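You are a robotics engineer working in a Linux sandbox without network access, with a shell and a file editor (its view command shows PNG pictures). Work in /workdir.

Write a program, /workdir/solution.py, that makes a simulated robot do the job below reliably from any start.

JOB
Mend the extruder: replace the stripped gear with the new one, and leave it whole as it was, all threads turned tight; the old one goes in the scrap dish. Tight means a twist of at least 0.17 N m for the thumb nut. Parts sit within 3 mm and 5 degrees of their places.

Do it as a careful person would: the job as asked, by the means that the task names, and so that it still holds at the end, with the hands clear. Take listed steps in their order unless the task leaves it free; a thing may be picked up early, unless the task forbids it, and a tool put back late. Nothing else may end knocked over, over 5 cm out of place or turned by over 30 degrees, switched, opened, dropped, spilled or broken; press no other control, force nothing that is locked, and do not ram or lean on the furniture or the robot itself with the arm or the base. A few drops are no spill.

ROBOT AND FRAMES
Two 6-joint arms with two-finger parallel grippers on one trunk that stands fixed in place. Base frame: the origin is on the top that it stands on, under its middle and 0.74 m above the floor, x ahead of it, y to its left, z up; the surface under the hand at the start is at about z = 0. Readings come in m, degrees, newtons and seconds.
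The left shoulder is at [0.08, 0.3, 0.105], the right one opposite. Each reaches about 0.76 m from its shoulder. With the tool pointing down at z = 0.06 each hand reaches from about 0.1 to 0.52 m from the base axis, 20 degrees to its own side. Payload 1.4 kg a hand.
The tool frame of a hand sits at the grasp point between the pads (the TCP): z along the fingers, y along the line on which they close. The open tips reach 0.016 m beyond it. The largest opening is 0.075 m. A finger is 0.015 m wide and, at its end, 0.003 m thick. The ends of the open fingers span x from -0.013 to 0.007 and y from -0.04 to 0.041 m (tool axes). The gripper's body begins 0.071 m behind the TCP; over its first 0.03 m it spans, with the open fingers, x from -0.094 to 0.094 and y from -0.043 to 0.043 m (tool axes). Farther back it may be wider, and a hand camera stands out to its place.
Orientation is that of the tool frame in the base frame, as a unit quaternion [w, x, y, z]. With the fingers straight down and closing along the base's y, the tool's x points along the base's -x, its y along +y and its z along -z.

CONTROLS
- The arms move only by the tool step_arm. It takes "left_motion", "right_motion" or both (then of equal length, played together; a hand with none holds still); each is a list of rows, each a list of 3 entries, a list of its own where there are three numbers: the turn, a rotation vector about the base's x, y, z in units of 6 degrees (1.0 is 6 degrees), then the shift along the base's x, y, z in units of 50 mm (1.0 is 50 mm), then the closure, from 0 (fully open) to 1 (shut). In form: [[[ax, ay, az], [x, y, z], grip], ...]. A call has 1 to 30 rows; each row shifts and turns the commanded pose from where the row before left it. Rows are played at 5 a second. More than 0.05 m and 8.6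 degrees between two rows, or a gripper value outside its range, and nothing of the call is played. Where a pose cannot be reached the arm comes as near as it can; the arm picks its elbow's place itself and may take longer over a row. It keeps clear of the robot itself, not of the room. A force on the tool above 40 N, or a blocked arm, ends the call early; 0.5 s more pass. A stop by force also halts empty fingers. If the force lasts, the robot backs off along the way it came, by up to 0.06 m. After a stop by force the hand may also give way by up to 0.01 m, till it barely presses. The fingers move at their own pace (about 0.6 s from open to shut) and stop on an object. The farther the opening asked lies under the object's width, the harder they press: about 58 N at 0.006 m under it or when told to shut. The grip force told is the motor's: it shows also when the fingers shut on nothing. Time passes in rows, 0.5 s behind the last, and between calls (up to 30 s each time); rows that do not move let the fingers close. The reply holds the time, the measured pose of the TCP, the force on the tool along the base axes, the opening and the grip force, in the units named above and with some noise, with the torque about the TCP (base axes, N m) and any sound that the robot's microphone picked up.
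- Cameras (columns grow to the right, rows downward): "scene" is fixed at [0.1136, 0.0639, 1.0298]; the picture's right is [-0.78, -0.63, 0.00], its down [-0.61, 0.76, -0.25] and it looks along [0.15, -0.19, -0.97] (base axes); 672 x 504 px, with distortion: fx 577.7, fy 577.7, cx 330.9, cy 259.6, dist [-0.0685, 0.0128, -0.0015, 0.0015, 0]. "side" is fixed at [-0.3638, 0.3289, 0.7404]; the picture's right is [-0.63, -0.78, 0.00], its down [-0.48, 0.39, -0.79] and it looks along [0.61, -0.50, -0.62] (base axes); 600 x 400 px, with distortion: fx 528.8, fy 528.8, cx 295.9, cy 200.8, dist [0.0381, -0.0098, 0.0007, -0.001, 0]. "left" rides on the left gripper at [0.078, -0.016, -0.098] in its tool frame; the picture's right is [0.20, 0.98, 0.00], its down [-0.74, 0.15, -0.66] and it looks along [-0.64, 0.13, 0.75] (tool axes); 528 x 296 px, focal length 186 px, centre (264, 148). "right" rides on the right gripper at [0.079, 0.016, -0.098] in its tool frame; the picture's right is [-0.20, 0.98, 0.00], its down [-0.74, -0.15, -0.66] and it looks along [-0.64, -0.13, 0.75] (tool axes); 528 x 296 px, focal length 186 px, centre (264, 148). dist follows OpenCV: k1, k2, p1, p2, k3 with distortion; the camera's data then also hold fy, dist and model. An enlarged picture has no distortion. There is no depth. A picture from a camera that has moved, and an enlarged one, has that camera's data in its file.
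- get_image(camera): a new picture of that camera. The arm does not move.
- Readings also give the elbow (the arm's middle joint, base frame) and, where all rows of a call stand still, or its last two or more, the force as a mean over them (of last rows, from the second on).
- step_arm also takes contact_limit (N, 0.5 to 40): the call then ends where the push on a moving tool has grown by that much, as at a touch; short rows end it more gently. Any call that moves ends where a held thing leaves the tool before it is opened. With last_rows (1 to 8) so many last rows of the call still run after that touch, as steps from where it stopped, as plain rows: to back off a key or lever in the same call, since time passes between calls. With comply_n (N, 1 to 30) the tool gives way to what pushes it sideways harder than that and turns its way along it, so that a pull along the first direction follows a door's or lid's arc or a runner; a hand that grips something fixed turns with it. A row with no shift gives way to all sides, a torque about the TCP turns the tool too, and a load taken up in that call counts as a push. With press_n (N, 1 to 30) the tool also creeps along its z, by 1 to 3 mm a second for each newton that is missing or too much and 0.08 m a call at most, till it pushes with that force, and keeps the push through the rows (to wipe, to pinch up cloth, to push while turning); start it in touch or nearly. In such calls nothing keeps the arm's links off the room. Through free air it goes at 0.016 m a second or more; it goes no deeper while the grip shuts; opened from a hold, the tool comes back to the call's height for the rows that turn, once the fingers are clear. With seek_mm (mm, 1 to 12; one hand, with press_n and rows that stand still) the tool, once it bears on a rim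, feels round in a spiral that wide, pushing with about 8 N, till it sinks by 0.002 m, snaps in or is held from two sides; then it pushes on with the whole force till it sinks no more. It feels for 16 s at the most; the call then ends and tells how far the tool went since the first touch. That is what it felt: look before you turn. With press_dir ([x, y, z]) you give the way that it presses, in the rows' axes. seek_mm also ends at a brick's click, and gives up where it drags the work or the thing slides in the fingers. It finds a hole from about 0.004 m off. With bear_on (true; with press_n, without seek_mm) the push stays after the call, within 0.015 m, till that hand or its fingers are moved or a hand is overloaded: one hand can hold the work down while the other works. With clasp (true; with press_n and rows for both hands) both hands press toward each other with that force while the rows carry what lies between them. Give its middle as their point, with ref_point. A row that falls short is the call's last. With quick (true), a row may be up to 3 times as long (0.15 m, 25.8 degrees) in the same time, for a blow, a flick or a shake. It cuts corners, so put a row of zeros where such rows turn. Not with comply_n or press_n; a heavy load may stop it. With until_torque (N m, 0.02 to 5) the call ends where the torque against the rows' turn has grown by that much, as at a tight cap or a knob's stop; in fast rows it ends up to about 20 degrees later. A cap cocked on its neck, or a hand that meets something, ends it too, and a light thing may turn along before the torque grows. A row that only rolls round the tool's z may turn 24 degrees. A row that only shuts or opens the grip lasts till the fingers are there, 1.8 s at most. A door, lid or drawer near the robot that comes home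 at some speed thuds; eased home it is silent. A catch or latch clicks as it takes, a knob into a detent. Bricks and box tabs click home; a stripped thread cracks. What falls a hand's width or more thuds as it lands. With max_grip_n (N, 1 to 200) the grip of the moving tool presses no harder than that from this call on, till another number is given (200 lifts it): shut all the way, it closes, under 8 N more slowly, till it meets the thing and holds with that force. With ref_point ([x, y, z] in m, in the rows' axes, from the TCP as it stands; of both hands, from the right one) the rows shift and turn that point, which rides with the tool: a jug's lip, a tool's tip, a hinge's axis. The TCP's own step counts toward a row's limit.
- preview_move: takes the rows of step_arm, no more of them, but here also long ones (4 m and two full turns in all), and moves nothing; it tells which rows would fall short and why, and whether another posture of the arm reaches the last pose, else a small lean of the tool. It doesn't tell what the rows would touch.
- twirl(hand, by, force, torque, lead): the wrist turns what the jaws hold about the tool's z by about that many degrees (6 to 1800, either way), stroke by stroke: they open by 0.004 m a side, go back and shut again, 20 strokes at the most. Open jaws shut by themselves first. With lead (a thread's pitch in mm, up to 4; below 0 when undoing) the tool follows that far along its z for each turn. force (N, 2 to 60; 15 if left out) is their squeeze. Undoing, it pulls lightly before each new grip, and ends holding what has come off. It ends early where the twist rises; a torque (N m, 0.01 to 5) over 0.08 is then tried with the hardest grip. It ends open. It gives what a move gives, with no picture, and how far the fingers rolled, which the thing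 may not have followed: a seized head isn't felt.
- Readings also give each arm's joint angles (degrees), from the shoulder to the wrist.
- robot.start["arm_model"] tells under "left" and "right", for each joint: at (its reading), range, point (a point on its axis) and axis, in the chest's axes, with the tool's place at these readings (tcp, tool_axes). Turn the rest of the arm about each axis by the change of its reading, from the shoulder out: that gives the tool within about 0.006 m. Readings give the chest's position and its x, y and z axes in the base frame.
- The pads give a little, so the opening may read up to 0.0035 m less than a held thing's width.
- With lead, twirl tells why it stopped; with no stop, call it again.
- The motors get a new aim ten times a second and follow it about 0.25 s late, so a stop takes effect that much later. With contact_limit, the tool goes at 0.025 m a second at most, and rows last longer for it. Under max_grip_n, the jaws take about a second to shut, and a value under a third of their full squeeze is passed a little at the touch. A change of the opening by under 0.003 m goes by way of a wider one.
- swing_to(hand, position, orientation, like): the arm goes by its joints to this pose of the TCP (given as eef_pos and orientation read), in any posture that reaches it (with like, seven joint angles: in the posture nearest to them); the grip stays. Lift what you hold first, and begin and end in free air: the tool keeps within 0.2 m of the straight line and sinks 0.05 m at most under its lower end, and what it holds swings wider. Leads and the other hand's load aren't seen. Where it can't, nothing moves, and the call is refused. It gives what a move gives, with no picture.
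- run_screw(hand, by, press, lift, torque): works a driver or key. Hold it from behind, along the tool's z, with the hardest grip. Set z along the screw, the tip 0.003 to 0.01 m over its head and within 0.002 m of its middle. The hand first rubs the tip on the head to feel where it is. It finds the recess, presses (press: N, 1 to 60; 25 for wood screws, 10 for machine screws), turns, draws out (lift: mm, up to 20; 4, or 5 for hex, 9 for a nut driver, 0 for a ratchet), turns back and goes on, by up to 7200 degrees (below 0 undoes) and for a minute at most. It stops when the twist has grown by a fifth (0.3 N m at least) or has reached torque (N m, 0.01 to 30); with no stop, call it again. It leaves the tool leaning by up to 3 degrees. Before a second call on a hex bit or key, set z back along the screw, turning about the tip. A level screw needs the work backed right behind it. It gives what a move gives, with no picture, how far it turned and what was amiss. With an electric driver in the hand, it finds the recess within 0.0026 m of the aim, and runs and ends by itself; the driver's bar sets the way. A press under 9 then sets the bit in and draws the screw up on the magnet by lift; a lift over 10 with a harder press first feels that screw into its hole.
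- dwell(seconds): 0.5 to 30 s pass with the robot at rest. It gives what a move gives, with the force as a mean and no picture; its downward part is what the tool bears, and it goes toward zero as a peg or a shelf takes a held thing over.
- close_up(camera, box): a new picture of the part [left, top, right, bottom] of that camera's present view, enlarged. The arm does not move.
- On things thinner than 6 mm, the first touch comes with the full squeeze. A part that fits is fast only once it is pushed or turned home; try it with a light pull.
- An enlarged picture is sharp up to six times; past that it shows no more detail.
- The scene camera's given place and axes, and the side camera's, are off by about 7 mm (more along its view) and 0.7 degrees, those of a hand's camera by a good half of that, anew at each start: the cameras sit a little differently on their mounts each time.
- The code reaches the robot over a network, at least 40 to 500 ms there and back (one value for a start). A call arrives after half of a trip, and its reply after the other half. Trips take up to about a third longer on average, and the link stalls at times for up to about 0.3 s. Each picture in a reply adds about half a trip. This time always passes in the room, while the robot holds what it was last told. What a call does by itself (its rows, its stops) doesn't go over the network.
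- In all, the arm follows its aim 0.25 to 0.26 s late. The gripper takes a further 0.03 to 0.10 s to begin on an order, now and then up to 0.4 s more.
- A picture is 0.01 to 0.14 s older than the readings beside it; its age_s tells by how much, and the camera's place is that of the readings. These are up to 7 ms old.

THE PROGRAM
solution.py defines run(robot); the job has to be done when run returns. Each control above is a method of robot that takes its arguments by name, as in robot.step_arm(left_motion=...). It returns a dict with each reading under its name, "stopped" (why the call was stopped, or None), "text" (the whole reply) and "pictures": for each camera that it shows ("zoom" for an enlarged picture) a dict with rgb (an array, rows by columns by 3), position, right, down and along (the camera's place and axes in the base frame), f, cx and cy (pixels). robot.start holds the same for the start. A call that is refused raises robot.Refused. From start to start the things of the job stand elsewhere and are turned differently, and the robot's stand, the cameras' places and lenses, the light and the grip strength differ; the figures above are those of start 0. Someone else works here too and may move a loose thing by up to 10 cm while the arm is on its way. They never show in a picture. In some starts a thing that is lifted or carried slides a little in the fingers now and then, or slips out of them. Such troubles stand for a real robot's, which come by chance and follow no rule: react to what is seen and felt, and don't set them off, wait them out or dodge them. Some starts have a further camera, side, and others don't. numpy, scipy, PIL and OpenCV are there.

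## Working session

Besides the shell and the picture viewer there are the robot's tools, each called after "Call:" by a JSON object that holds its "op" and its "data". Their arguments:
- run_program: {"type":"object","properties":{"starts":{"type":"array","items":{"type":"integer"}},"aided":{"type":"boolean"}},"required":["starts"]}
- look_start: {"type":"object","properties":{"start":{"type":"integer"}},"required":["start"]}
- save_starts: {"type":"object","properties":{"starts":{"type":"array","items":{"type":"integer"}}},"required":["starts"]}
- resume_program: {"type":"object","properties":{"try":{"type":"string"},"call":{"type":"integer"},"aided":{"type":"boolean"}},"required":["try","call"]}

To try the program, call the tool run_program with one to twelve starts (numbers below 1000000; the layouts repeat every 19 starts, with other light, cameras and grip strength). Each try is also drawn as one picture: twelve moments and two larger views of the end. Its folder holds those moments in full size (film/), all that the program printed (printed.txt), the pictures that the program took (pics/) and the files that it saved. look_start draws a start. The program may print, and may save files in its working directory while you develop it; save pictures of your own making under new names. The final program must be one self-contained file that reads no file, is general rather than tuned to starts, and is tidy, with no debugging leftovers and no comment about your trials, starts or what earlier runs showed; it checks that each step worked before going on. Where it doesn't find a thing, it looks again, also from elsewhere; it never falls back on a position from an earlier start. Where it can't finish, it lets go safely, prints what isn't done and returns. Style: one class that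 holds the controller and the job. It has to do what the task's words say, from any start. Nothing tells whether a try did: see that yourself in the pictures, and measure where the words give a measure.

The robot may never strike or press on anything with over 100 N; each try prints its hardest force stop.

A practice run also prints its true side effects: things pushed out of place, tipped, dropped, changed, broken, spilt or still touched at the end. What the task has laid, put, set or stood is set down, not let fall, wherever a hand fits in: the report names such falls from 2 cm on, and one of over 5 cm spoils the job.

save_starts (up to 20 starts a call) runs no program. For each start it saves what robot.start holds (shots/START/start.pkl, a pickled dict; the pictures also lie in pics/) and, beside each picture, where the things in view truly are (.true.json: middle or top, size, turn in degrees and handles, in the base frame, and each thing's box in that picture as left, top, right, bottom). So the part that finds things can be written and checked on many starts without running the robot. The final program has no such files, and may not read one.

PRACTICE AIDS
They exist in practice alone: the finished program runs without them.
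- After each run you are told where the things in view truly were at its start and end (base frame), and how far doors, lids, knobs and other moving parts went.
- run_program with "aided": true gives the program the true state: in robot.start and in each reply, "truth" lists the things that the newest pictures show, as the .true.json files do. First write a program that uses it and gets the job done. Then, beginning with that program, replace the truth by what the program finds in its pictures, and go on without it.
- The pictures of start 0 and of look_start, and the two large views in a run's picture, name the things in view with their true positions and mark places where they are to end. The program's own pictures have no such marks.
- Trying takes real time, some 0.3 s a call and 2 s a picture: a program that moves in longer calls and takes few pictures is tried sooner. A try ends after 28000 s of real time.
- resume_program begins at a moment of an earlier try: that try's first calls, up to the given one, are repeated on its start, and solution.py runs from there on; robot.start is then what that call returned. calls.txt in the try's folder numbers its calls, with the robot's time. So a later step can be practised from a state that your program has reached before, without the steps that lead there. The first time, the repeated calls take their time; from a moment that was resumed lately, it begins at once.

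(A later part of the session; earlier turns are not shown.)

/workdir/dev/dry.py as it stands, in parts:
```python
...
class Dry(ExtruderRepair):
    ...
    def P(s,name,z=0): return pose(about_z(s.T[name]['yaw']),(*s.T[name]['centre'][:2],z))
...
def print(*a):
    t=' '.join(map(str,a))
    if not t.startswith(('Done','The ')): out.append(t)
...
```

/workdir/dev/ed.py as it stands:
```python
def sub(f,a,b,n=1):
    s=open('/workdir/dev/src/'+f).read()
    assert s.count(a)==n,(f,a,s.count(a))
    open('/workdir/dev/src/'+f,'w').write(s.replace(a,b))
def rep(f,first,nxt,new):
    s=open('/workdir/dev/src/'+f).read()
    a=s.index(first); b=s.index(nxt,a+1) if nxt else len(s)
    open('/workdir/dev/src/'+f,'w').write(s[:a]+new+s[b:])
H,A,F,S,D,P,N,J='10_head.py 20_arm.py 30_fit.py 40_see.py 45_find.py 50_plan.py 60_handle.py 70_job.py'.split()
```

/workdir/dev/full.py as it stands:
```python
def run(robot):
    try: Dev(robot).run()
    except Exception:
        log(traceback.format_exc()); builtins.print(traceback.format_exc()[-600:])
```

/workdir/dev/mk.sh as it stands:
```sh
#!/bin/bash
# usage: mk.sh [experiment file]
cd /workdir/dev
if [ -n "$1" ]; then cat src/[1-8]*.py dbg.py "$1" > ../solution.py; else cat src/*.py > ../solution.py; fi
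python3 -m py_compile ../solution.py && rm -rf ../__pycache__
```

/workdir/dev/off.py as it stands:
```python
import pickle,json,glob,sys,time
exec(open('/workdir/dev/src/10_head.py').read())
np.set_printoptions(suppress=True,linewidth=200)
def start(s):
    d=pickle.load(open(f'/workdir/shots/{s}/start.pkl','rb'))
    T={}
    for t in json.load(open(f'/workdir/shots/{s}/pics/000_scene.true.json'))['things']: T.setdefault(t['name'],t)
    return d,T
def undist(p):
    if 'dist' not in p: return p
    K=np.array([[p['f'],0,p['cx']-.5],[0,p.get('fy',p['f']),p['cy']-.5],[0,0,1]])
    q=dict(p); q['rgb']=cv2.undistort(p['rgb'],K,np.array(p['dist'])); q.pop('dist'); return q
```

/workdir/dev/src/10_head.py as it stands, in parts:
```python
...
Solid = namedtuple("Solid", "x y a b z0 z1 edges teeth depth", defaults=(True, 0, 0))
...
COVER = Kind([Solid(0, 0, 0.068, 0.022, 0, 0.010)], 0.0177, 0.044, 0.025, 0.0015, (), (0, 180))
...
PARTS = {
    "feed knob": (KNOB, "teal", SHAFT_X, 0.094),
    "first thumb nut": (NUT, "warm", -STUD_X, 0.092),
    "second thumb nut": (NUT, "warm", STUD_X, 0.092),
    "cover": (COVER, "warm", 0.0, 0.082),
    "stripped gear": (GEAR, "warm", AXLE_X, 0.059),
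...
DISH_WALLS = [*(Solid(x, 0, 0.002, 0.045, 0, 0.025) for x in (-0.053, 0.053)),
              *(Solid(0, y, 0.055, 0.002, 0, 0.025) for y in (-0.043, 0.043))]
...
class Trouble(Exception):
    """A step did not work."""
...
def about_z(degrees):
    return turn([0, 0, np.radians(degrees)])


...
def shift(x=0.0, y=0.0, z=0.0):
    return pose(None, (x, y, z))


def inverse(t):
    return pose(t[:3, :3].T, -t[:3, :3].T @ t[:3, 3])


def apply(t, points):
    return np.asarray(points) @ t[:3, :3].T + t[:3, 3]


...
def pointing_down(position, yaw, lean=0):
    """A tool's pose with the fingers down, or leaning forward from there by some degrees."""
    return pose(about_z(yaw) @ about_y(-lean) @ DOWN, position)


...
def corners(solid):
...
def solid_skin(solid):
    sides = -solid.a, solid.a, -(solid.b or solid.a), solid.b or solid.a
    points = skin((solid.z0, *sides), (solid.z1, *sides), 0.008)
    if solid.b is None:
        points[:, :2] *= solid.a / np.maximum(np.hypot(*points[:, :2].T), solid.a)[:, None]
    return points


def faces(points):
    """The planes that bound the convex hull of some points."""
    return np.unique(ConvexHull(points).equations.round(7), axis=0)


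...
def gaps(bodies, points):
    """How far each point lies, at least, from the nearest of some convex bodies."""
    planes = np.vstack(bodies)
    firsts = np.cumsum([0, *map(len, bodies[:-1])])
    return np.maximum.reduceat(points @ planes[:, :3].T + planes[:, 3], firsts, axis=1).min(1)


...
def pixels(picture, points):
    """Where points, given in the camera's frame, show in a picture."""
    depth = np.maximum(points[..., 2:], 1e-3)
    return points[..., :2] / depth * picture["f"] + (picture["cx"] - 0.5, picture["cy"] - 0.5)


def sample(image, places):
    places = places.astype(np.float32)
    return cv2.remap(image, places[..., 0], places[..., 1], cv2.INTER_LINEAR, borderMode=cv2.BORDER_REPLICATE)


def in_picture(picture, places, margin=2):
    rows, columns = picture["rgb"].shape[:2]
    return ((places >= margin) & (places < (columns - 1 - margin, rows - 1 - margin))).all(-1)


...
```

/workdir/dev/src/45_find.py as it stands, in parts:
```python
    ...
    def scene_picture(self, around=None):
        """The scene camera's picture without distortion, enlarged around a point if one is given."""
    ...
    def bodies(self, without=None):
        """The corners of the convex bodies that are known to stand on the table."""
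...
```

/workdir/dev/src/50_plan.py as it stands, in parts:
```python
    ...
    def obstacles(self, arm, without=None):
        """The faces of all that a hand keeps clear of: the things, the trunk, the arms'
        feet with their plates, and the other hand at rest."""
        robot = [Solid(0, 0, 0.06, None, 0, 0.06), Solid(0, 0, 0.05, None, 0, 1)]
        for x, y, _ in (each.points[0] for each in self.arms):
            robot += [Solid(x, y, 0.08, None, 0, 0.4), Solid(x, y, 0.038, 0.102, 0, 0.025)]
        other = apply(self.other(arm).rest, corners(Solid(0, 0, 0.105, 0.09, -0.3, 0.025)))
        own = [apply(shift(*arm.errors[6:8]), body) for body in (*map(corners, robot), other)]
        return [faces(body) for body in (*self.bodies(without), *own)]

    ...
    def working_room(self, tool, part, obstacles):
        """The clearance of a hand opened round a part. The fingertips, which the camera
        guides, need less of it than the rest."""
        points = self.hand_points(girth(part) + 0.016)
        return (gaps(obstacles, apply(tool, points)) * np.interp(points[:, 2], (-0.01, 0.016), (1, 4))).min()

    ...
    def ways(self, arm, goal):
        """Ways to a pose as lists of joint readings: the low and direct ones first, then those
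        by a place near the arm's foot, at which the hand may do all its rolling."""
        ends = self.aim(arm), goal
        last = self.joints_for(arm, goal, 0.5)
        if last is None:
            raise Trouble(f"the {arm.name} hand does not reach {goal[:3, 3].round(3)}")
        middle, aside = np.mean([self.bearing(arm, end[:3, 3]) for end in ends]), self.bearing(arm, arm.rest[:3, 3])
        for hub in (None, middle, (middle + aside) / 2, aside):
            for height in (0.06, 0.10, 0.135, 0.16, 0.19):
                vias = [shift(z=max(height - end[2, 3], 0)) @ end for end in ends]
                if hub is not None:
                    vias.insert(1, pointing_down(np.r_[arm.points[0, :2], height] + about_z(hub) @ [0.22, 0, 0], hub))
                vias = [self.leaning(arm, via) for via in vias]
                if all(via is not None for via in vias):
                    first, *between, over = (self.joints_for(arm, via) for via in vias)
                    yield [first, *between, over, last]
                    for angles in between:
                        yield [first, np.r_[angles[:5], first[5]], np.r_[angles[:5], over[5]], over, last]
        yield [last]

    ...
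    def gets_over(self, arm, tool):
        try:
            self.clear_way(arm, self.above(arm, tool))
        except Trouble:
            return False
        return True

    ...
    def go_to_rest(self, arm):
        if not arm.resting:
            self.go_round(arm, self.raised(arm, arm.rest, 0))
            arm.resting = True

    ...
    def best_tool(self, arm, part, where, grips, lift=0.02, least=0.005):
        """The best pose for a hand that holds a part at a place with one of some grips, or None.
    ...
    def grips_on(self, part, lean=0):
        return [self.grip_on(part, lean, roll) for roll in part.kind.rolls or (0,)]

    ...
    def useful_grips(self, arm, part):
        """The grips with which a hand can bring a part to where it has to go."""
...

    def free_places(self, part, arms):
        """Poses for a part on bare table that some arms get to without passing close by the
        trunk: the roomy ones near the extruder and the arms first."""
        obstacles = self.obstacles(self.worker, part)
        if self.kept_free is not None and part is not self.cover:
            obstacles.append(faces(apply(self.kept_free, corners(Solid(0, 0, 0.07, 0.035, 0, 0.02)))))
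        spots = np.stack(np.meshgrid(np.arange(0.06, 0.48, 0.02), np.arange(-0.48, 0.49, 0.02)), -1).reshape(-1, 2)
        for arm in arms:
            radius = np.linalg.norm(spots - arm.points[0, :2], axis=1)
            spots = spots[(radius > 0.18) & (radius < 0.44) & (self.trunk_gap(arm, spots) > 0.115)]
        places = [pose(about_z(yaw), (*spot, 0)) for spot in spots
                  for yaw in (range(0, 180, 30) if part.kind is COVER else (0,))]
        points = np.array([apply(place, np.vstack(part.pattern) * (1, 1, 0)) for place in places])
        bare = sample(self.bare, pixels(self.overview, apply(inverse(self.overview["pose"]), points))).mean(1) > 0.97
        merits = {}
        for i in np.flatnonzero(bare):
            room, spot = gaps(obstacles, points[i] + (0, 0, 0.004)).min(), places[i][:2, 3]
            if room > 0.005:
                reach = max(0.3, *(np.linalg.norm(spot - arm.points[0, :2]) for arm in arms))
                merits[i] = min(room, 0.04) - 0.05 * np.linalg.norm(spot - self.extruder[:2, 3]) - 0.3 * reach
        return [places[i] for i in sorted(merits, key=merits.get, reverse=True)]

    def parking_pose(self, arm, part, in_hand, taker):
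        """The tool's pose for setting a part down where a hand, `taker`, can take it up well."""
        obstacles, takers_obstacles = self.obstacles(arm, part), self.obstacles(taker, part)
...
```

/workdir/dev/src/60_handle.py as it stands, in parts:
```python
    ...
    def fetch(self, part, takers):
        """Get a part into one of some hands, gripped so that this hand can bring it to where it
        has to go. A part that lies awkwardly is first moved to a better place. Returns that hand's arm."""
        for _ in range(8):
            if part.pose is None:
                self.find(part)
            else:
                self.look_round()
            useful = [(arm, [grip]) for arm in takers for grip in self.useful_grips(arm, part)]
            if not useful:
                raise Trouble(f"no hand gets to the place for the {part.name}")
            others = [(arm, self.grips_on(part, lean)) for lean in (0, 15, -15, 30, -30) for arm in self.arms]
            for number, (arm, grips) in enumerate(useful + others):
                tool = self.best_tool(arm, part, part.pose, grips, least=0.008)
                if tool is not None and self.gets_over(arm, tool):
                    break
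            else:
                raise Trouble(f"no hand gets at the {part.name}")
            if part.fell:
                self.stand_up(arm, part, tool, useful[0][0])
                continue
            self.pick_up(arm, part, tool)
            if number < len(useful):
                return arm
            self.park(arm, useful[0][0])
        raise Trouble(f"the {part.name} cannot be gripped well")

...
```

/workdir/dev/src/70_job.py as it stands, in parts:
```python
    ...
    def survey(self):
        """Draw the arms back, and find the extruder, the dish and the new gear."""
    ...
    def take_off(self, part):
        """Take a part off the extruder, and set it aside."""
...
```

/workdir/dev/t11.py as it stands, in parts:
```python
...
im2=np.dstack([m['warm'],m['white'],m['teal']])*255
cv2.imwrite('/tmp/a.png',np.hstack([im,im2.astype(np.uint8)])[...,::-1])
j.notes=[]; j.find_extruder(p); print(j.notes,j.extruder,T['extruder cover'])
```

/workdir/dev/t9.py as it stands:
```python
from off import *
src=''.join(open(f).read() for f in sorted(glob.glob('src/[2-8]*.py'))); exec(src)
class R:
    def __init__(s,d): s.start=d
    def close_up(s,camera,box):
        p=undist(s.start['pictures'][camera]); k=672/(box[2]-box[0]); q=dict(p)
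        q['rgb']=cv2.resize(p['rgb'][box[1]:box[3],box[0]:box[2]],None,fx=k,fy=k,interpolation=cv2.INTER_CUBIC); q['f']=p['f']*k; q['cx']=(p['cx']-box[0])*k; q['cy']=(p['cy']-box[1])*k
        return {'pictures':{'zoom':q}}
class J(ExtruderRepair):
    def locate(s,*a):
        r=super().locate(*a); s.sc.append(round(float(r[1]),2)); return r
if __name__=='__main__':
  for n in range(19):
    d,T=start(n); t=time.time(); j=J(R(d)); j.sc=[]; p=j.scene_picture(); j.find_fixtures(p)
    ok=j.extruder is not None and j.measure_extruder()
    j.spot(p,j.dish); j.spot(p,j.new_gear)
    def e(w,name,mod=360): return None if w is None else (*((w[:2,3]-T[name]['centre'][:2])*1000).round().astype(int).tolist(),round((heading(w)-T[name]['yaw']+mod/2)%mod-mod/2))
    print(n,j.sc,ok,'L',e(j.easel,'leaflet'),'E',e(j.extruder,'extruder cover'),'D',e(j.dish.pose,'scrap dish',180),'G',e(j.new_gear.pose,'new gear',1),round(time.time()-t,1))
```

```bash
cd /workdir/dev && python3 - <<'EOF'
from ed import *
sub(P,"Solid(x, y, 0.038, 0.102, 0, 0.025)","Solid(x, y, 0.04, 0.105, 0, 0.025)")
sub(N,'''            others = [(arm, self.grips_on(part, lean)) for lean in (0, 15, -15, 30, -30) for arm in self.arms]
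            for number, (arm, grips) in enumerate(useful + others):
                tool = self.best_tool(arm, part, part.pose, grips, least=0.008)
                if tool is not None and self.gets_over(arm, tool):
                    break
            else:
                raise Trouble(f"no hand gets at the {part.name}")
            if part.fell:''','''            arm, tool, final = self.choose_grip(part, useful)
            if part.fell:''')
sub(N,"            if number < len(useful):\n","            if final:\n")
sub(P,'''    def free_places(self''','''    def choose_grip(self, part, useful):
        """An arm and its tool's pose for picking a part up, and whether that is one of some useful grips.
        Other grips are tried next, and then all of them with less room."""
        offsets = (0, 0.03, -0.03) if part.kind is COVER else (0,)
        others = [(arm, [grip @ shift(offset) for grip in self.grips_on(part, lean)])
                  for lean in (0, 15, -15, 30, -30, 42) for offset in offsets for arm in self.arms]
        for least in (0.008, 0.002):
            for number, (arm, grips) in enumerate(useful + others):
                tool = self.best_tool(arm, part, part.pose, grips, least=least)
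                if tool is not None and self.gets_over(arm, tool):
                    return arm, tool, number < len(useful)
        raise Trouble(f"no hand gets at the {part.name}")

    def free_places(self''')
sub(P,'''                reach = max(0.3, *(np.linalg.norm(spot - arm.points[0, :2]) for arm in arms))
                merits[i] = min(room, 0.04) - 0.05 * np.linalg.norm(spot - self.extruder[:2, 3]) - 0.3 * reach
''','''                reach = max(0.3, *(np.linalg.norm(spot - arm.points[0, :2]) for arm in arms))
                free = min(0.23, np.linalg.norm(spot) + 0.04,
                           *(np.linalg.norm(spot - arm.points[0, :2]) for arm in self.arms))
                merits[i] = (min(room, 0.05) + 0.3 * (free - reach)
                             - 0.05 * np.linalg.norm(spot - self.extruder[:2, 3]))
''')
s=open('dry.py').read()
a=s.index('out=[]\n')
open('drylib.py','w').write(s[:a])
open('dry.py','w').write('from drylib import *\n'+s[a:])
EOF
cat > mc1.py <<'EOF'
from drylib import *
from multiprocessing import Pool
import t9; t9.print=lambda *a:None
def one(n):
    j=Dry(n)
    try:
        j.survey()
        for p in (j.knob,*j.nuts,j.cover): j.take_off(p)
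    except Exception as e: return n,repr(e)
    for p in (*j.parts,j.dish): p.kind=p.solids=None
    pickle.dump({k:v for k,v in j.__dict__.items() if k!='robot'},open(f'/tmp/mc_{n}.pkl','wb'))
    return n,' '.join(dict.fromkeys(j.notes))
if __name__=='__main__':
    with Pool(2) as P:
        for r in P.imap_unordered(one,list(map(int,sys.argv[1:])) or range(19)): print(*r,flush=True)
EOF
OMP_NUM_THREADS=1 timeout 575 python3 mc1.py
```

```text
0 l:feed@[28, 36] l:first@[8, 12] l:second@[36, 40] l:cover@[30, 24]
1 l:feed@[34, 20] l:first@[36, 12] l:second@[20, 42] l:cover@[30, 36]
2 l:feed@[26, 30] l:first@[20, -2] l:second@[28, -4] l:cover@[24, 42]
3 l:feed@[26, 42] l:first@[8, 12] l:second@[34, 42] l:cover@[26, 22]
4 l:feed@[30, 32] l:first@[34, 40] l:second@[26, 42] l:cover@[28, 20]
5 l:feed@[24, 22] l:first@[8, 12] l:second@[38, 42] l:cover@[24, 38]
6 l:feed@[26, -2] l:first@[38, 42] l:second@[20, 42] l:cover@[26, 36]
7 l:feed@[34, 24] l:first@[34, 6] l:second@[44, 32] l:cover@[30, 34]
8 l:feed@[26, 42] l:first@[34, 40] l:second@[18, -4] l:cover@[30, 30]
9 l:feed@[28, 38] l:first@[8, 12] l:second@[36, 36] l:cover@[30, 26]
10 l:feed@[30, 32] l:first@[34, 40] l:second@[26, 42] l:cover@[28, 20]
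11 l:feed@[30, 32] l:first@[34, 40] l:second@[26, 42] l:cover@[26, 20]
12 l:feed@[34, 18] l:first@[26, 42] l:second@[34, 40] l:cover@[30, 30]
13 l:feed@[30, 32] l:first@[34, 40] l:second@[26, 42] l:cover@[28, 20]
14 l:feed@[14, -2] l:first@[20, 42] l:second@[18, -6] l:cover@[28, 36]
16 l:feed@[30, 22] l:first@[30, 2] l:second@[20, -4] l:cover@[28, 38]
15 l:feed@[24, 18] l:first@[22, 42] l:second@[42, 42] l:cover@[30, 34]
17 l:feed@[36, 8] view0.68 l:first@[18, -2] l:second@[44, 32] l:cover@[28, 36]
18 l:feed@[24, 22] l:first@[30, 4] l:second@[30, 14] l:cover@[30, 34]
```

```bash
cd /workdir/dev && cat > mc2.py <<'EOF'
from drylib import *
from multiprocessing import Pool
import t9; t9.print=lambda *a:None
def load(n):
    j=Dry(n); j.__dict__.update(pickle.load(open(f'/tmp/mc_{n}.pkl','rb')))
    for p in j.parts: p.kind=PARTS[p.name][0]; p.solids=p.kind.solids
    j.dish.solids=DISH_WALLS
    return j
def one(n):
    j=load(n); rng=np.random.default_rng(n); res=[]; t0=time.time()
    j.go_to_rest(j.worker)
    while time.time()-t0<50:
        p=[j.knob,j.nuts[0],j.nuts[1],j.cover,j.new_gear][len(res)%5]; old=p.pose
        robot=[faces(corners(s)) for s in (Solid(0,0,.055,None,0,.1),Solid(.06,.3,.036,.1,0,.1),Solid(.06,-.3,.036,.1,0,.1))]
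        obs=[faces(b) for b in j.bodies(p)]+robot
        for _ in range(100):
            a=rng.uniform(0,6.28); new=shift(*rng.uniform(.04,.1)*np.array([np.cos(a),np.sin(a)]))@old
            if gaps(obs,apply(new,solid_skin(p.solids[0]))).min()>0.01: break
        p.pose=new
        useful=[(j.worker,[g]) for g in j.useful_grips(j.worker,p)]
        try:
            arm,tool,final=j.choose_grip(p,useful); r='ok' if final else 'other'
            if j.working_room(tool,p,j.obstacles(arm,p))<0.008: r+='-tight'
        except Trouble: r='FAIL'
        res.append((p.name,r,(new[:2,3]*100).round(1).tolist())); p.pose=old
    return n,res
if __name__=='__main__':
    import collections; C=collections.Counter()
    with Pool(2) as P:
        for n,res in P.imap_unordered(one,list(map(int,sys.argv[1:])) or range(19)):
            C.update((a.split()[-1],b) for a,b,c in res); print(n,len(res),[(a.split()[0],c) for a,b,c in res if b=='FAIL'],flush=True)
    print(sorted(C.items()))
EOF
OMP_NUM_THREADS=1 timeout 578 python3 mc2.py
```

```text
1 34 []
2 12 []
0 5 [('new', [2.0, -10.6])]
3 7 []
4 35 []
5 5 []
6 23 []
7 38 [('second', [51.5, 27.4])]
8 30 []
10 45 []
9 7 []
12 44 []
11 25 []
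13 46 []
14 11 [('first', [15.4, 36.4]), ('feed', [7.8, -4.1])]
```

```bash
cd /workdir/dev && python3 - <<'EOF'
import json,glob,collections
for n in (0,1,2,3,7,15,17):
    names={}
    for f in glob.glob(f'/workdir/shots/{n}/pics/*.true.json')+glob.glob(f'/workdir/shots/{n}/*.true.json'):
        d=json.load(open(f)); d=d['things'] if isinstance(d,dict) else d
        for t in d: names[t['name']]=t
    print(n,[(k,v.get('centre'),v.get('size')) for k,v in names.items() if not any(w in k for w in ('gear','nut','knob','cover','dish'))])
EOF
cat > t14.py <<'EOF'
from t9 import *
ims=[]
for n in range(19):
    d,T=start(n); j=J(R(d)); p=j.scene_picture()
    xs=np.arange(0.8,-0.1,-0.003); ys=np.arange(0.66,-0.66,-0.003)
    g=np.stack(np.broadcast_arrays(xs[:,None],ys[None],0.0),-1)
    pl=pixels(p,apply(inverse(p['pose']),g)); im=sample(p['rgb'],pl)*in_picture(p,pl)[...,None].astype(np.uint8)
    for x in (0.4,0.5,0.6): im[int((0.8-x)/0.003),::3]=255
    for y in (-.4,0,.4): im[::3,int((0.66-y)/0.003)]=255
    cv2.putText(im,str(n),(5,20),0,.7,(255,255,0),2); ims.append(im)
ims.append(ims[0]*0)
cv2.imwrite('/tmp/a.png',np.vstack([np.hstack(ims[i:i+4]) for i in range(0,20,4)])[...,::-1])
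EOF
python3 t14.py
```

```text
0 [('scrap', None, [0.104, 0.084]), ('leaflet', [0.531, -0.01, 0.133], [0.42, 0.193, 0.265]), ('filament spool', [0.615, -0.51, 0.033], [0.2, 0.2, 0.066]), ('stock carton', [0.615, 0.55, 0.055], [0.19, 0.14, 0.11])]
1 [('scrap', None, [0.104, 0.084]), ('filament spool', [0.615, -0.41, 0.033], [0.2, 0.2, 0.066]), ('leaflet', [0.553, 0.16, 0.133], [0.42, 0.193, 0.265])]
2 [('scrap', None, [0.104, 0.084]), ('leaflet', [0.423, 0.226, 0.133], [0.42, 0.193, 0.265]), ('filament spool', [0.615, -0.41, 0.033], [0.2, 0.2, 0.066])]
3 [('scrap', None, [0.104, 0.084]), ('leaflet', [0.427, 0.148, 0.133], [0.42, 0.193, 0.265]), ('filament spool', [0.615, -0.51, 0.033], [0.2, 0.2, 0.066]), ('stock carton', [0.615, 0.55, 0.055], [0.19, 0.14, 0.11])]
7 [('scrap', None, [0.104, 0.084]), ('filament spool', [0.615, -0.41, 0.033], [0.2, 0.2, 0.066]), ('leaflet', [0.5, 0.032, 0.133], [0.42, 0.193, 0.265]), ('stock carton', [0.615, 0.65, 0.055], [0.19, 0.14, 0.11])]
15 [('scrap', None, [0.104, 0.084]), ('leaflet', [0.463, 0.063, 0.133], [0.42, 0.193, 0.265]), ('filament spool', [0.615, -0.51, 0.033], [0.2, 0.2, 0.066]), ('stock carton', [0.615, 0.55, 0.055], [0.19, 0.14, 0.11])]
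17 [('scrap', None, [0.104, 0.084]), ('filament spool', [0.216, -0.442, 0.033], [0.2, 0.2, 0.066]), ('leaflet', [0.56, -0.031, 0.133], [0.42, 0.193, 0.265])]
```

View /tmp/a.png

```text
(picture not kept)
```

```bash
cd /workdir/dev && python3 - <<'EOF'
import json,glob,collections,os
C=collections.defaultdict(set)
for n in sorted(map(int,os.listdir('/workdir/shots'))):
    for f in glob.glob(f'/workdir/shots/{n}/pics/*.true.json')+glob.glob(f'/workdir/shots/{n}/*.true.json'):
        d=json.load(open(f)); d=d['things'] if isinstance(d,dict) else d
        for t in d:
            if t['name'] in('stock carton','filament spool'): C[n%19].add((t['name'][:5],*t['centre'][:2],t['yaw']))
for k in sorted(C): print(k,sorted(C[k]))
EOF
sed -n '/def free_places/,/return \[places/p' src/50_plan.py
```

```text
0 [('filam', 0.615, -0.51, 144.0), ('stock', 0.615, 0.55, -95.0)]
1 [('filam', 0.615, -0.41, 144.0)]
2 [('filam', 0.615, -0.41, 144.0)]
3 [('filam', 0.615, -0.51, 144.0), ('stock', 0.615, 0.55, -95.0)]
4 [('filam', 0.615, -0.51, 144.0), ('stock', 0.615, 0.55, -95.0)]
5 [('filam', 0.615, -0.51, 144.0), ('stock', 0.615, 0.55, -95.0)]
6 [('filam', 0.615, -0.41, 144.0)]
7 [('filam', 0.615, -0.41, 144.0), ('stock', 0.615, 0.65, -95.0)]
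8 [('filam', 0.615, -0.41, 144.0), ('stock', 0.615, 0.65, -95.0)]
9 [('filam', 0.615, -0.46, 144.0), ('stock', 0.615, 0.6, -95.0)]
10 [('filam', 0.615, -0.51, 144.0), ('stock', 0.615, 0.55, -95.0)]
11 [('filam', 0.615, -0.51, 144.0), ('stock', 0.615, 0.55, -95.0)]
12 [('filam', 0.615, -0.41, 144.0), ('stock', 0.615, 0.65, -95.0)]
13 [('filam', 0.615, -0.51, 144.0), ('stock', 0.615, 0.55, -95.0)]
14 [('filam', 0.615, -0.41, 144.0)]
15 [('filam', 0.615, -0.51, 144.0), ('stock', 0.615, 0.55, -95.0)]
16 [('filam', 0.565, -0.41, 144.0), ('stock', 0.565, 0.65, -95.0)]
17 [('filam', 0.216, -0.442, 99.0)]
18 [('filam', 0.565, -0.46, 144.0), ('stock', 0.565, 0.6, -95.0)]
    def free_places(self, part, arms):
        """Poses for a part on bare table that some arms get to without passing close by the
        trunk: the roomy ones near the extruder and the arms first."""
        obstacles = self.obstacles(self.worker, part)
        if self.kept_free is not None and part is not self.cover:
            obstacles.append(faces(apply(self.kept_free, corners(Solid(0, 0, 0.07, 0.035, 0, 0.02)))))
        spots = np.stack(np.meshgrid(np.arange(0.06, 0.48, 0.02), np.arange(-0.48, 0.49, 0.02)), -1).reshape(-1, 2)
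        for arm in arms:
            radius = np.linalg.norm(spots - arm.points[0, :2], axis=1)
            spots = spots[(radius > 0.18) & (radius < 0.44) & (self.trunk_gap(arm, spots) > 0.115)]
        places = [pose(about_z(yaw), (*spot, 0)) for spot in spots
                  for yaw in (range(0, 180, 30) if part.kind is COVER else (0,))]
        points = np.array([apply(place, np.vstack(part.pattern) * (1, 1, 0)) for place in places])
        bare = sample(self.bare, pixels(self.overview, apply(inverse(self.overview["pose"]), points))).mean(1) > 0.97
        merits = {}
        for i in np.flatnonzero(bare):
            room, spot = gaps(obstacles, points[i] + (0, 0, 0.004)).min(), places[i][:2, 3]
            if room > 0.005:
                reach = max(0.3, *(np.linalg.norm(spot - arm.points[0, :2]) for arm in arms))
                free = min(0.23, np.linalg.norm(spot) + 0.04,
                           *(np.linalg.norm(spot - arm.points[0, :2]) for arm in self.arms))
                merits[i] = (min(room, 0.05) + 0.3 * (free - reach)
                             - 0.05 * np.linalg.norm(spot - self.extruder[:2, 3]))
        return [places[i] for i in sorted(merits, key=merits.get, reverse=True)]
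```

```bash
cd /workdir/dev && python3 - <<'EOF'
from ed import *
sub(P,'''                    vias.insert(1, pointing_down(np.r_[arm.points[0, :2], height] + about_z(hub) @ [0.22, 0, 0], hub))
''','''                    over_foot = np.r_[arm.points[0, :2], max(height, 0.11)]
                    vias.insert(1, pointing_down(over_foot + about_z(hub) @ [0.22, 0, 0], hub))
''')
EOF
(OMP_NUM_THREADS=1 timeout 560 python3 dry.py 0 9 11 2 > /tmp/d1.txt 2>&1 &) ; OMP_NUM_THREADS=1 timeout 560 python3 dry.py 15 17 12 7 > /tmp/d2.txt 2>&1; sleep 15; cat /tmp/d1.txt /tmp/d2.txt; ./mk.sh full.py
```

```text
0 [] 709s calls332 cpu60 room6 ['sw170', 'sw170'] [0, 0, 4, 0, 0, 0] l:feed@[28, 36] l:first@[8, 12] l:second@[36, 40] l:cover@[30, 24] l:stripped@[22, -13]
9 [] 744s calls353 cpu87 room6 ['sw170', 'sw170'] [0, 0, 0, 0, 0, 0] l:feed@[28, 38] l:first@[8, 12] l:second@[36, 36] l:cover@[30, 26] l:stripped@[14, 0] r:stripped@[24, -22] view0.69
11 [] 752s calls353 cpu65 room6 ['sw170', 'sw170'] [0, 0, 4, 0, 0, 0] l:feed@[30, 32] l:first@[34, 40] l:second@[26, 42] l:cover@[26, 20] l:stripped@[31, -9] r:new@[36, 2]
2 [] 694s calls332 cpu58 room6 ['sw170', 'sw170'] [0, 0, 0, 0, 0, 0] l:feed@[26, 30] l:first@[20, -2] l:second@[28, -4] l:cover@[24, 42] l:stripped@[24, -15] view0.68 view0.69
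15 [] 716s calls332 cpu134 room6 ['sw170', 'sw170'] [0, 0, 4, 0, 0, 0] l:feed@[24, 18] l:first@[22, 42] l:second@[42, 42] l:cover@[30, 34] l:stripped@[13, -10]
17 [] 690s calls332 cpu56 room6 ['sw170', 'sw170'] [0, 0, 0, 0, 0, 0] l:feed@[36, 8] view0.68 l:first@[18, -2] l:second@[44, 32] l:cover@[28, 36] l:stripped@[10, 9]
12 [] 693s calls332 cpu52 room6 ['sw170', 'sw170'] [0, 0, 0, 0, 0, 0] l:feed@[34, 18] l:first@[26, 42] l:second@[34, 40] l:cover@[30, 30] l:stripped@[14, -7] view0.68 view0.69
7 [] 703s calls332 cpu54 room6 ['sw170', 'sw170'] [0, 0, 0, 0, 0, 0] l:feed@[34, 24] l:first@[34, 6] l:second@[44, 32] l:cover@[30, 34] l:stripped@[23, -6] view0.68 view0.69
```

```bash
cd /workdir/dev && ./mk.sh full.py && wc -l ../solution.py && ls ../runs | tail -5
```

```text
1964 ../solution.py
021_start127
021_start128
021_start130
021_start132
021_start143
```

Call:
{"op": "run_program", "data": {"starts": [116,126,143,304,313,315,319,321], "aided": true}}

```text
start 116: the program ran to its end; ended at 1249 s after 619 calls; force stops 0; side effects: none; picture: runs/025_start116/film.png
truly, at the start (base frame, m): new gear middle [0.117, -0.02, 0.01], turned 33.0 degrees; extruder cover middle [0.235, 0.13, 0.087], turned -90.0 degrees; thumb nut middle [0.235, 0.186, 0.099], turned -90.0 degrees; thumb nut middle [0.235, 0.074, 0.099], turned -90.0 degrees; feed knob middle [0.235, 0.139, 0.103], turned -90.0 degrees; stripped gear middle [0.235, 0.115, 0.069], turned -90.0 degrees; scrap top [0.245, -0.17, 0.004], turned -90.0 degrees; leaflet middle [0.423, 0.226, 0.133], turned -105.0 degrees; scrap dish middle [0.245, -0.17, 0.013], turned -90.0 degrees; filament spool middle [0.615, -0.41, 0.033], turned 144.0 degrees
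truly, at the end (base frame, m): new gear middle [0.235, 0.115, 0.069], turned 11.0 degrees; extruder cover middle [0.235, 0.131, 0.087], turned -90.0 degrees; thumb nut middle [0.235, 0.186, 0.099], turned -83.0 degrees; thumb nut middle [0.235, 0.074, 0.099], turned -87.0 degrees; feed knob middle [0.235, 0.139, 0.103], turned -91.0 degrees; stripped gear middle [0.249, -0.152, 0.014], turned -140.0 degrees; scrap top [0.245, -0.17, 0.004], turned -90.0 degrees; leaflet middle [0.423, 0.226, 0.133], turned -105.0 degrees; scrap dish middle [0.245, -0.17, 0.013], turned -90.0 degrees; filament spool middle [0.615, -0.41, 0.033], turned 144.0 degrees

start 126: the program ran to its end; ended at 943 s after 552 calls; force stops 0; side effects: none; picture: runs/025_start126/film.png
truly, at the start (base frame, m): new gear middle [0.251, -0.07, 0.01], turned 38.0 degrees; extruder cover middle [0.235, 0.13, 0.087], turned -90.0 degrees; thumb nut middle [0.235, 0.186, 0.099], turned -90.0 degrees; thumb nut middle [0.235, 0.074, 0.099], turned -90.0 degrees; feed knob middle [0.235, 0.139, 0.103], turned -90.0 degrees; stripped gear middle [0.235, 0.115, 0.069], turned -90.0 degrees; scrap top [0.139, -0.069, 0.004], turned 66.0 degrees; leaflet middle [0.528, 0.133, 0.133], turned -107.0 degrees; filament spool middle [0.615, -0.41, 0.033], turned 144.0 degrees; scrap dish middle [0.139, -0.069, 0.013], turned 66.0 degrees; stock carton middle [0.615, 0.65, 0.055], turned -95.0 degrees
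truly, at the end (base frame, m): new gear middle [0.235, 0.115, 0.069], turned 9.0 degrees; extruder cover middle [0.235, 0.131, 0.087], turned -90.0 degrees; thumb nut middle [0.235, 0.186, 0.099], turned -78.0 degrees; thumb nut middle [0.235, 0.074, 0.099], turned -92.0 degrees; feed knob middle [0.235, 0.139, 0.103], turned -90.0 degrees; stripped gear middle [0.141, -0.072, 0.014], turned -114.0 degrees; scrap top [0.139, -0.069, 0.004], turned 66.0 degrees; leaflet middle [0.528, 0.133, 0.133], turned -107.0 degrees; scrap dish middle [0.139, -0.069, 0.013], turned 66.0 degrees; filament spool middle [0.615, -0.41, 0.033], turned 144.0 degrees

start 143: the program ran to its end; ended at 725 s after 475 calls; force stops 0; side effects: none; picture: runs/025_start143/film.png
truly, at the start (base frame, m): new gear middle [0.328, -0.034, 0.01], turned 149.0 degrees; extruder cover middle [0.235, 0.03, 0.087], turned -90.0 degrees; thumb nut middle [0.235, 0.086, 0.099], turned -90.0 degrees; thumb nut middle [0.235, -0.026, 0.099], turned -90.0 degrees; feed knob middle [0.235, 0.039, 0.103], turned -90.0 degrees; stripped gear middle [0.235, 0.015, 0.069], turned -90.0 degrees; scrap top [0.245, -0.27, 0.004], turned -90.0 degrees; scrap dish middle [0.245, -0.27, 0.013], turned -90.0 degrees; leaflet middle [0.561, -0.045, 0.133], turned -83.0 degrees; filament spool middle [0.615, -0.51, 0.033], turned 144.0 degrees; stock carton middle [0.615, 0.55, 0.055], turned -95.0 degrees
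truly, at the end (base frame, m): new gear middle [0.235, 0.015, 0.069], turned -137.0 degrees; extruder cover middle [0.291, 0.215, 0.005], turned 0.0 degrees; thumb nut middle [0.125, 0.116, 0.007], turned 146.0 degrees; thumb nut middle [0.268, 0.414, 0.007], turned -28.0 degrees; feed knob middle [0.305, 0.337, 0.009], turned -20.0 degrees; stripped gear middle [0.247, -0.269, 0.014], turned -111.0 degrees; scrap top [0.245, -0.27, 0.004], turned -90.0 degrees; scrap dish middle [0.245, -0.27, 0.013], turned -90.0 degrees; filament spool middle [0.615, -0.51, 0.033], turned 144.0 degrees; stock carton middle [0.615, 0.55, 0.055], turned -95.0 degrees; leaflet middle [0.561, -0.045, 0.133], turned -83.0 degrees
Trouble: the new gear is not where it was.
Trouble: the left camera does not make out the extruder.
Trouble: the left camera does not make out the extruder.
Trouble: the left camera does not make out the extruder.
Trouble: the left camera does not make out the extruder.
Trouble: the left camera does not make out the extruder.
Trouble: the left camera does not make out the extruder.
Trouble: the left camera does not make out the extruder.
Trouble: the left camera does not make out the extruder.
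Not done: put on the cover; put on the first thumb nut; put on the second thumb nut; put on the feed knob; draw the hands clear.

start 304: the program ran to its end; ended at 960 s after 569 calls; force stops 0; side effects: none; picture: runs/025_start304/film.png
truly, at the start (base frame, m): new gear middle [0.113, -0.08, 0.01], turned -165.0 degrees; extruder cover middle [0.235, 0.03, 0.087], turned -90.0 degrees; thumb nut middle [0.235, 0.086, 0.099], turned -90.0 degrees; thumb nut middle [0.235, -0.026, 0.099], turned -90.0 degrees; feed knob middle [0.235, 0.039, 0.103], turned -90.0 degrees; stripped gear middle [0.235, 0.015, 0.069], turned -90.0 degrees; scrap top [0.222, -0.133, 0.004], turned -176.0 degrees; scrap dish middle [0.222, -0.133, 0.013], turned -176.0 degrees; leaflet middle [0.531, -0.01, 0.133], turned -72.0 degrees; filament spool middle [0.615, -0.51, 0.033], turned 144.0 degrees; stock carton middle [0.615, 0.55, 0.055], turned -95.0 degrees
truly, at the end (base frame, m): new gear middle [0.235, 0.015, 0.069], turned -164.0 degrees; extruder cover middle [0.235, 0.031, 0.087], turned -89.0 degrees; thumb nut middle [0.235, 0.086, 0.099], turned -88.0 degrees; thumb nut middle [0.235, -0.026, 0.099], turned -72.0 degrees; feed knob middle [0.235, 0.039, 0.103], turned -90.0 degrees; stripped gear middle [0.223, -0.129, 0.014], turned 13.0 degrees; scrap top [0.222, -0.133, 0.004], turned -176.0 degrees; scrap dish middle [0.222, -0.133, 0.013], turned -176.0 degrees; filament spool middle [0.615, -0.51, 0.033], turned 144.0 degrees; stock carton middle [0.615, 0.55, 0.055], turned -95.0 degrees; leaflet middle [0.531, -0.01, 0.133], turned -72.0 degrees
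Trouble: the cover slipped out of the fingers.

start 313: the program ran to its end; ended at 1101 s after 655 calls; force stops 0; side effects: none; picture: runs/025_start313/film.png
truly, at the start (base frame, m): new gear middle [0.187, -0.084, 0.01], turned 141.0 degrees; extruder cover middle [0.235, 0.08, 0.087], turned -90.0 degrees; thumb nut middle [0.235, 0.136, 0.099], turned -90.0 degrees; thumb nut middle [0.235, 0.024, 0.099], turned -90.0 degrees; feed knob middle [0.235, 0.089, 0.103], turned -90.0 degrees; stripped gear middle [0.235, 0.065, 0.069], turned -90.0 degrees; scrap top [0.245, -0.22, 0.004], turned -90.0 degrees; scrap dish middle [0.245, -0.22, 0.013], turned -90.0 degrees; leaflet middle [0.489, -0.051, 0.133], turned -84.0 degrees; filament spool middle [0.615, -0.46, 0.033], turned 144.0 degrees; stock carton middle [0.615, 0.6, 0.055], turned -95.0 degrees
truly, at the end (base frame, m): new gear middle [0.235, 0.065, 0.069], turned 121.0 degrees; extruder cover middle [0.236, 0.081, 0.087], turned -90.0 degrees; thumb nut middle [0.235, 0.136, 0.099], turned -78.0 degrees; thumb nut middle [0.235, 0.024, 0.099], turned -100.0 degrees; feed knob middle [0.235, 0.089, 0.103], turned -91.0 degrees; stripped gear middle [0.253, -0.218, 0.014], turned -161.0 degrees; scrap top [0.245, -0.22, 0.004], turned -90.0 degrees; scrap dish middle [0.245, -0.22, 0.013], turned -90.0 degrees; leaflet middle [0.489, -0.051, 0.133], turned -84.0 degrees; filament spool middle [0.615, -0.46, 0.033], turned 144.0 degrees; stock carton middle [0.615, 0.6, 0.055], turned -95.0 degrees
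Trouble: the left camera does not make out the extruder.
Trouble: the left camera does not make out the extruder.
Trouble: the left camera does not make out the extruder.
Trouble: the left camera does not make out the extruder.
Trouble: the feed knob is not where it was.

start 315: the program ran to its end; ended at 1459 s after 956 calls; force stops 0; side effects: none; picture: runs/025_start315/film.png
truly, at the start (base frame, m): new gear middle [0.205, -0.206, 0.01], turned -119.0 degrees; extruder cover middle [0.235, 0.03, 0.087], turned -90.0 degrees; thumb nut middle [0.235, 0.086, 0.099], turned -90.0 degrees; thumb nut middle [0.235, -0.026, 0.099], turned -90.0 degrees; feed knob middle [0.235, 0.039, 0.103], turned -90.0 degrees; scrap top [0.313, -0.094, 0.004], turned 70.0 degrees; scrap dish middle [0.313, -0.094, 0.013], turned 70.0 degrees; leaflet middle [0.528, 0.02, 0.133], turned -84.0 degrees; filament spool middle [0.615, -0.51, 0.033], turned 144.0 degrees; stock carton middle [0.615, 0.55, 0.055], turned -95.0 degrees
truly, at the end (base frame, m): new gear middle [0.235, 0.015, 0.069], turned -137.0 degrees; extruder cover middle [0.235, 0.031, 0.087], turned -91.0 degrees; thumb nut middle [0.235, 0.086, 0.099], turned -84.0 degrees; thumb nut middle [0.235, -0.026, 0.099], turned -87.0 degrees; feed knob middle [0.235, 0.039, 0.103], turned -90.0 degrees; stripped gear middle [0.314, -0.092, 0.014], turned 21.0 degrees; scrap top [0.313, -0.094, 0.004], turned 70.0 degrees; scrap dish middle [0.313, -0.094, 0.013], turned 70.0 degrees; filament spool middle [0.615, -0.51, 0.033], turned 144.0 degrees; stock carton middle [0.615, 0.55, 0.055], turned -95.0 degrees; leaflet middle [0.528, 0.02, 0.133], turned -84.0 degrees
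Trouble: the new gear slipped out of the fingers.
Trouble: the cover slipped out of the fingers.
Trouble: the cover slipped out of the fingers.
Trouble: the first thumb nut is not where it was.
Trouble: the feed knob does not go onto its pin.

start 319: the program ran to its end; ended at 1088 s after 643 calls; force stops 0; side effects: none; picture: runs/025_start319/film.png
truly, at the start (base frame, m): new gear middle [0.145, 0.122, 0.01], turned 130.0 degrees; extruder cover middle [0.235, 0.03, 0.087], turned -90.0 degrees; thumb nut middle [0.235, 0.086, 0.099], turned -90.0 degrees; thumb nut middle [0.235, -0.026, 0.099], turned -90.0 degrees; feed knob middle [0.235, 0.039, 0.103], turned -90.0 degrees; stripped gear middle [0.235, 0.015, 0.069], turned -90.0 degrees; scrap top [0.131, -0.1, 0.004], turned -87.0 degrees; leaflet middle [0.463, 0.063, 0.133], turned -75.0 degrees; filament spool middle [0.615, -0.51, 0.033], turned 144.0 degrees; scrap dish middle [0.131, -0.1, 0.013], turned -87.0 degrees; stock carton middle [0.615, 0.55, 0.055], turned -95.0 degrees
truly, at the end (base frame, m): new gear middle [0.235, 0.015, 0.069], turned 173.0 degrees; extruder cover middle [0.236, 0.031, 0.087], turned -90.0 degrees; thumb nut middle [0.235, 0.086, 0.099], turned 153.0 degrees; thumb nut middle [0.235, -0.026, 0.099], turned -132.0 degrees; feed knob middle [0.235, 0.039, 0.103], turned -90.0 degrees; stripped gear middle [0.134, -0.099, 0.014], turned -87.0 degrees; scrap top [0.131, -0.1, 0.004], turned -87.0 degrees; scrap dish middle [0.131, -0.1, 0.013], turned -87.0 degrees; leaflet middle [0.463, 0.063, 0.133], turned -76.0 degrees; filament spool middle [0.615, -0.51, 0.033], turned 144.0 degrees; stock carton middle [0.615, 0.55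, 0.055], turned -95.0 degrees
Trouble: the first thumb nut slipped out of the fingers.

start 321: the program ran to its end; ended at 1066 s after 616 calls; force stops 0; side effects: none; picture: runs/025_start321/film.png
truly, at the start (base frame, m): new gear middle [0.26, 0.038, 0.01], turned -15.0 degrees; extruder cover middle [0.329, 0.209, 0.087], turned -135.0 degrees; thumb nut middle [0.368, 0.248, 0.099], turned -135.0 degrees; thumb nut middle [0.289, 0.169, 0.099], turned -135.0 degrees; feed knob middle [0.335, 0.215, 0.103], turned -135.0 degrees; scrap top [0.103, 0.093, 0.004], turned -38.0 degrees; filament spool middle [0.216, -0.442, 0.033], turned 99.0 degrees; leaflet middle [0.56, -0.031, 0.133], turned -147.0 degrees; scrap dish middle [0.103, 0.093, 0.013], turned -38.0 degrees
truly, at the end (base frame, m): new gear middle [0.318, 0.198, 0.069], turned 80.0 degrees; extruder cover middle [0.329, 0.208, 0.087], turned -135.0 degrees; thumb nut middle [0.368, 0.248, 0.099], turned -125.0 degrees; thumb nut middle [0.289, 0.169, 0.099], turned -117.0 degrees; feed knob middle [0.335, 0.215, 0.103], turned -135.0 degrees; stripped gear middle [0.108, 0.098, 0.014], turned 141.0 degrees; scrap top [0.102, 0.093, 0.004], turned -39.0 degrees; filament spool middle [0.216, -0.442, 0.033], turned 99.0 degrees; scrap dish middle [0.102, 0.093, 0.013], turned -39.0 degrees; leaflet middle [0.56, -0.031, 0.133], turned -147.0 degrees
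Trouble: the cover slipped out of the fingers.
```

```bash
cd /workdir/dev && cat around.sh; grep -n "Trouble\|Done\|is tight" ../runs/025_start143/log.txt | cut -c1-90; grep -n "Trouble\|Done" ../runs/025_start313/log.txt | cut -c1-90; ./around.sh 025_start143 2 14 12 110
```

```text
#!/bin/bash
# around.sh RUN nth-trouble before after
n=$(grep -n '>>> Trouble' /workdir/runs/$1/log.txt | sed -n "${2:-1}p" | cut -d: -f1)
sed -n "$((n-${3:-20})),$((n+${4:-5}))p" /workdir/runs/$1/log.txt | sed "s/{'yaw': //; s/'tilt': /t/; s/}//" | tr -s ' ' | cut -c1-${5:-160}
38:>>> Done: find the things.
95:>>> Done: take off the feed knob.
205:>>> Done: take off the first thumb nut.
320:>>> Done: take off the second thumb nut.
378:>>> Done: take off the cover.
498:>>> Done: put the stripped gear in the scrap dish.
511:>>> Trouble: the new gear is not where it was.
625:>>> Done: put on the new gear.
665:>>> Trouble: the left camera does not make out the extruder.
688:>>> Trouble: the left camera does not make out the extruder.
704:>>> Trouble: the left camera does not make out the extruder.
726:>>> Trouble: the left camera does not make out the extruder.
751:>>> Trouble: the left camera does not make out the extruder.
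822:>>> Trouble: the left camera does not make out the extruder.
854:>>> Trouble: the left camera does not make out the extruder.
869:>>> Trouble: the left camera does not make out the extruder.
38:>>> Done: find the things.
92:>>> Done: take off the feed knob.
207:>>> Done: take off the first thumb nut.
319:>>> Done: take off the second thumb nut.
384:>>> Done: take off the cover.
509:>>> Done: put the stripped gear in the scrap dish.
618:>>> Done: put on the new gear.
653:>>> Trouble: the left camera does not make out the extruder.
668:>>> Trouble: the left camera does not make out the extruder.
684:>>> Trouble: the left camera does not make out the extruder.
699:>>> Trouble: the left camera does not make out the extruder.
787:>>> Done: put on the cover.
938:>>> Done: put on the first thumb nut.
1099:>>> Done: put on the second thumb nut.
1110:>>> Trouble: the feed knob is not where it was.
1198:>>> Done: put on the feed knob.
1203:>>> Done: draw the hands clear.
#346 611s fit[86] n17 sh0.78 e36 [ 1.1 -0.7 -0. ] [-0.1 -0.1 -0.1] 0.4s
 TRUE extruder cover [234. 32. 118.] -90.0, t1
#347 613s . l2 [228.7 37.7 132.1] y-90 t3.7 F [0.89, -1.44, 0.52] Tz 0.01 w 0.0432 53 
#348 614s . l1 [228.9 37.6 132. ] y-90 t3.7 F [0.05, 0.15, -0.35] Tz -0.02 w 0.0432 53 
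 TRUE extruder cover [236. 29. 120.] -90.0, t0
#349 616s . l1 [231.1 35.1 133.5] y-90 t4.1 F [-1.03, 1.8, -1.32] Tz 0.01 w 0.0432 53 
 TRUE extruder cover [235. 30. 118.] -90.0, t1
#350 617s . l1 [229.8 36. 132.2] y-90 t3.9 F [0.77, -1.14, 0.37] Tz -0.02 w 0.0432 53 
#350 617s line_up left cover [229.7 35.4 111. ]
#351 617s fit[87] n1 sh0.98 e168 [ 0. -0. 0.1] [-0.1 -0.1 -0.1] 0.1s
#351 617s held [ 0.7 -0.3 18.2] axis [-4.2 0.3] at [228.9 35.3 113.9]
#352 617s fit[88] n17 sh0.00 e19 [0. 0. 0.] [0. 0. 0.] 0.0s
#353 617s fit[89] n17 sh0.00 e19 [0. 0. 0.] [0. 0. 0.] 0.0s
#354 617s fit[90] n17 sh0.00 e19 [0. 0. 0.] [0. 0. 0.] 0.0s
>>> Trouble: the left camera does not make out the extruder.
#354 617s back_off cover
#355 619s . l1 [229.3 35.5 131.9] y-90 t3.9 F [0.87, -0.95, 0.61] Tz 0.02 w 0.0432 53 
 TRUE extruder cover [235. 28. 127.] -90.0, t0
#356 620s . l2 [230. 33.6 141.3] y-90 t4.6 F [-1.06, 1.8, -1.47] Tz 0.02 w 0.0432 53 
#356 620s put_on cover
#356 620s lead_on left cover [229.9 36. 100.3]
#356 620s go_round left [229.9 36. 142.3]
 TRUE extruder cover [234. 29. 127.] -90.0, t0
#357 622s . l1 [229.8 34.8 141.7] y-90 t4.4 F [0.53, -0.71, -0.39] Tz 0.02 w 0.0432 53 
#358 622s fit[91] n1 sh0.99 e168 [-0. 0. -0.1] [-0.1 0.1 0.1] 0.1s
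#358 622s held [ 0.7 -0.2 18.3] axis [-4.3 0.4] at [229.1 34. 123.6]
#359 622s fit[92] n17 sh0.77 e26 [ 0.3 0.9 -0. ] [-0.1 -0.1 0. ] 0.5s
```

```bash
cd /workdir/dev && grep -n "fit\[.*n17" ../runs/025_start313/log.txt | sed -n 1,60p | awk '{print $3,$5,$6}' | tr '\n' ';'; echo; for r in 116 126 143 304 315 319 321; do echo $r $(grep "fit\[.*n17" ../runs/025_start$r/log.txt | awk '{print $6}' | tr -d e | sort -n | head -5); done; python3 mont.py ../runs/025_start143/log.pkl "[84,86,88,92]" 2
```

```text
fit[49] sh0.81 e370;fit[50] sh0.80 e362;fit[51] sh0.82 e348;fit[80] sh0.84 e365;fit[88] sh0.00 e6;fit[89] sh0.00 e6;fit[90] sh0.00 e6;fit[92] sh0.00 e3;fit[93] sh0.00 e3;fit[94] sh0.00 e3;fit[96] sh0.00 e55;fit[97] sh0.00 e55;fit[98] sh0.00 e55;fit[100] sh0.00 e3;fit[101] sh0.00 e3;fit[102] sh0.00 e3;fit[104] sh0.89 e43;fit[106] sh0.92 e65;fit[108] sh0.94 e67;fit[110] sh0.92 e50;fit[112] sh0.93 e115;
116 118 118 121 181 202
126 137 139 168 193 446
143 17 17 17 17 17
304 103 103 104 111 168
315 98 99 100 103 151
319 59 89 93 97 126
321 118 122 127 179 497
```

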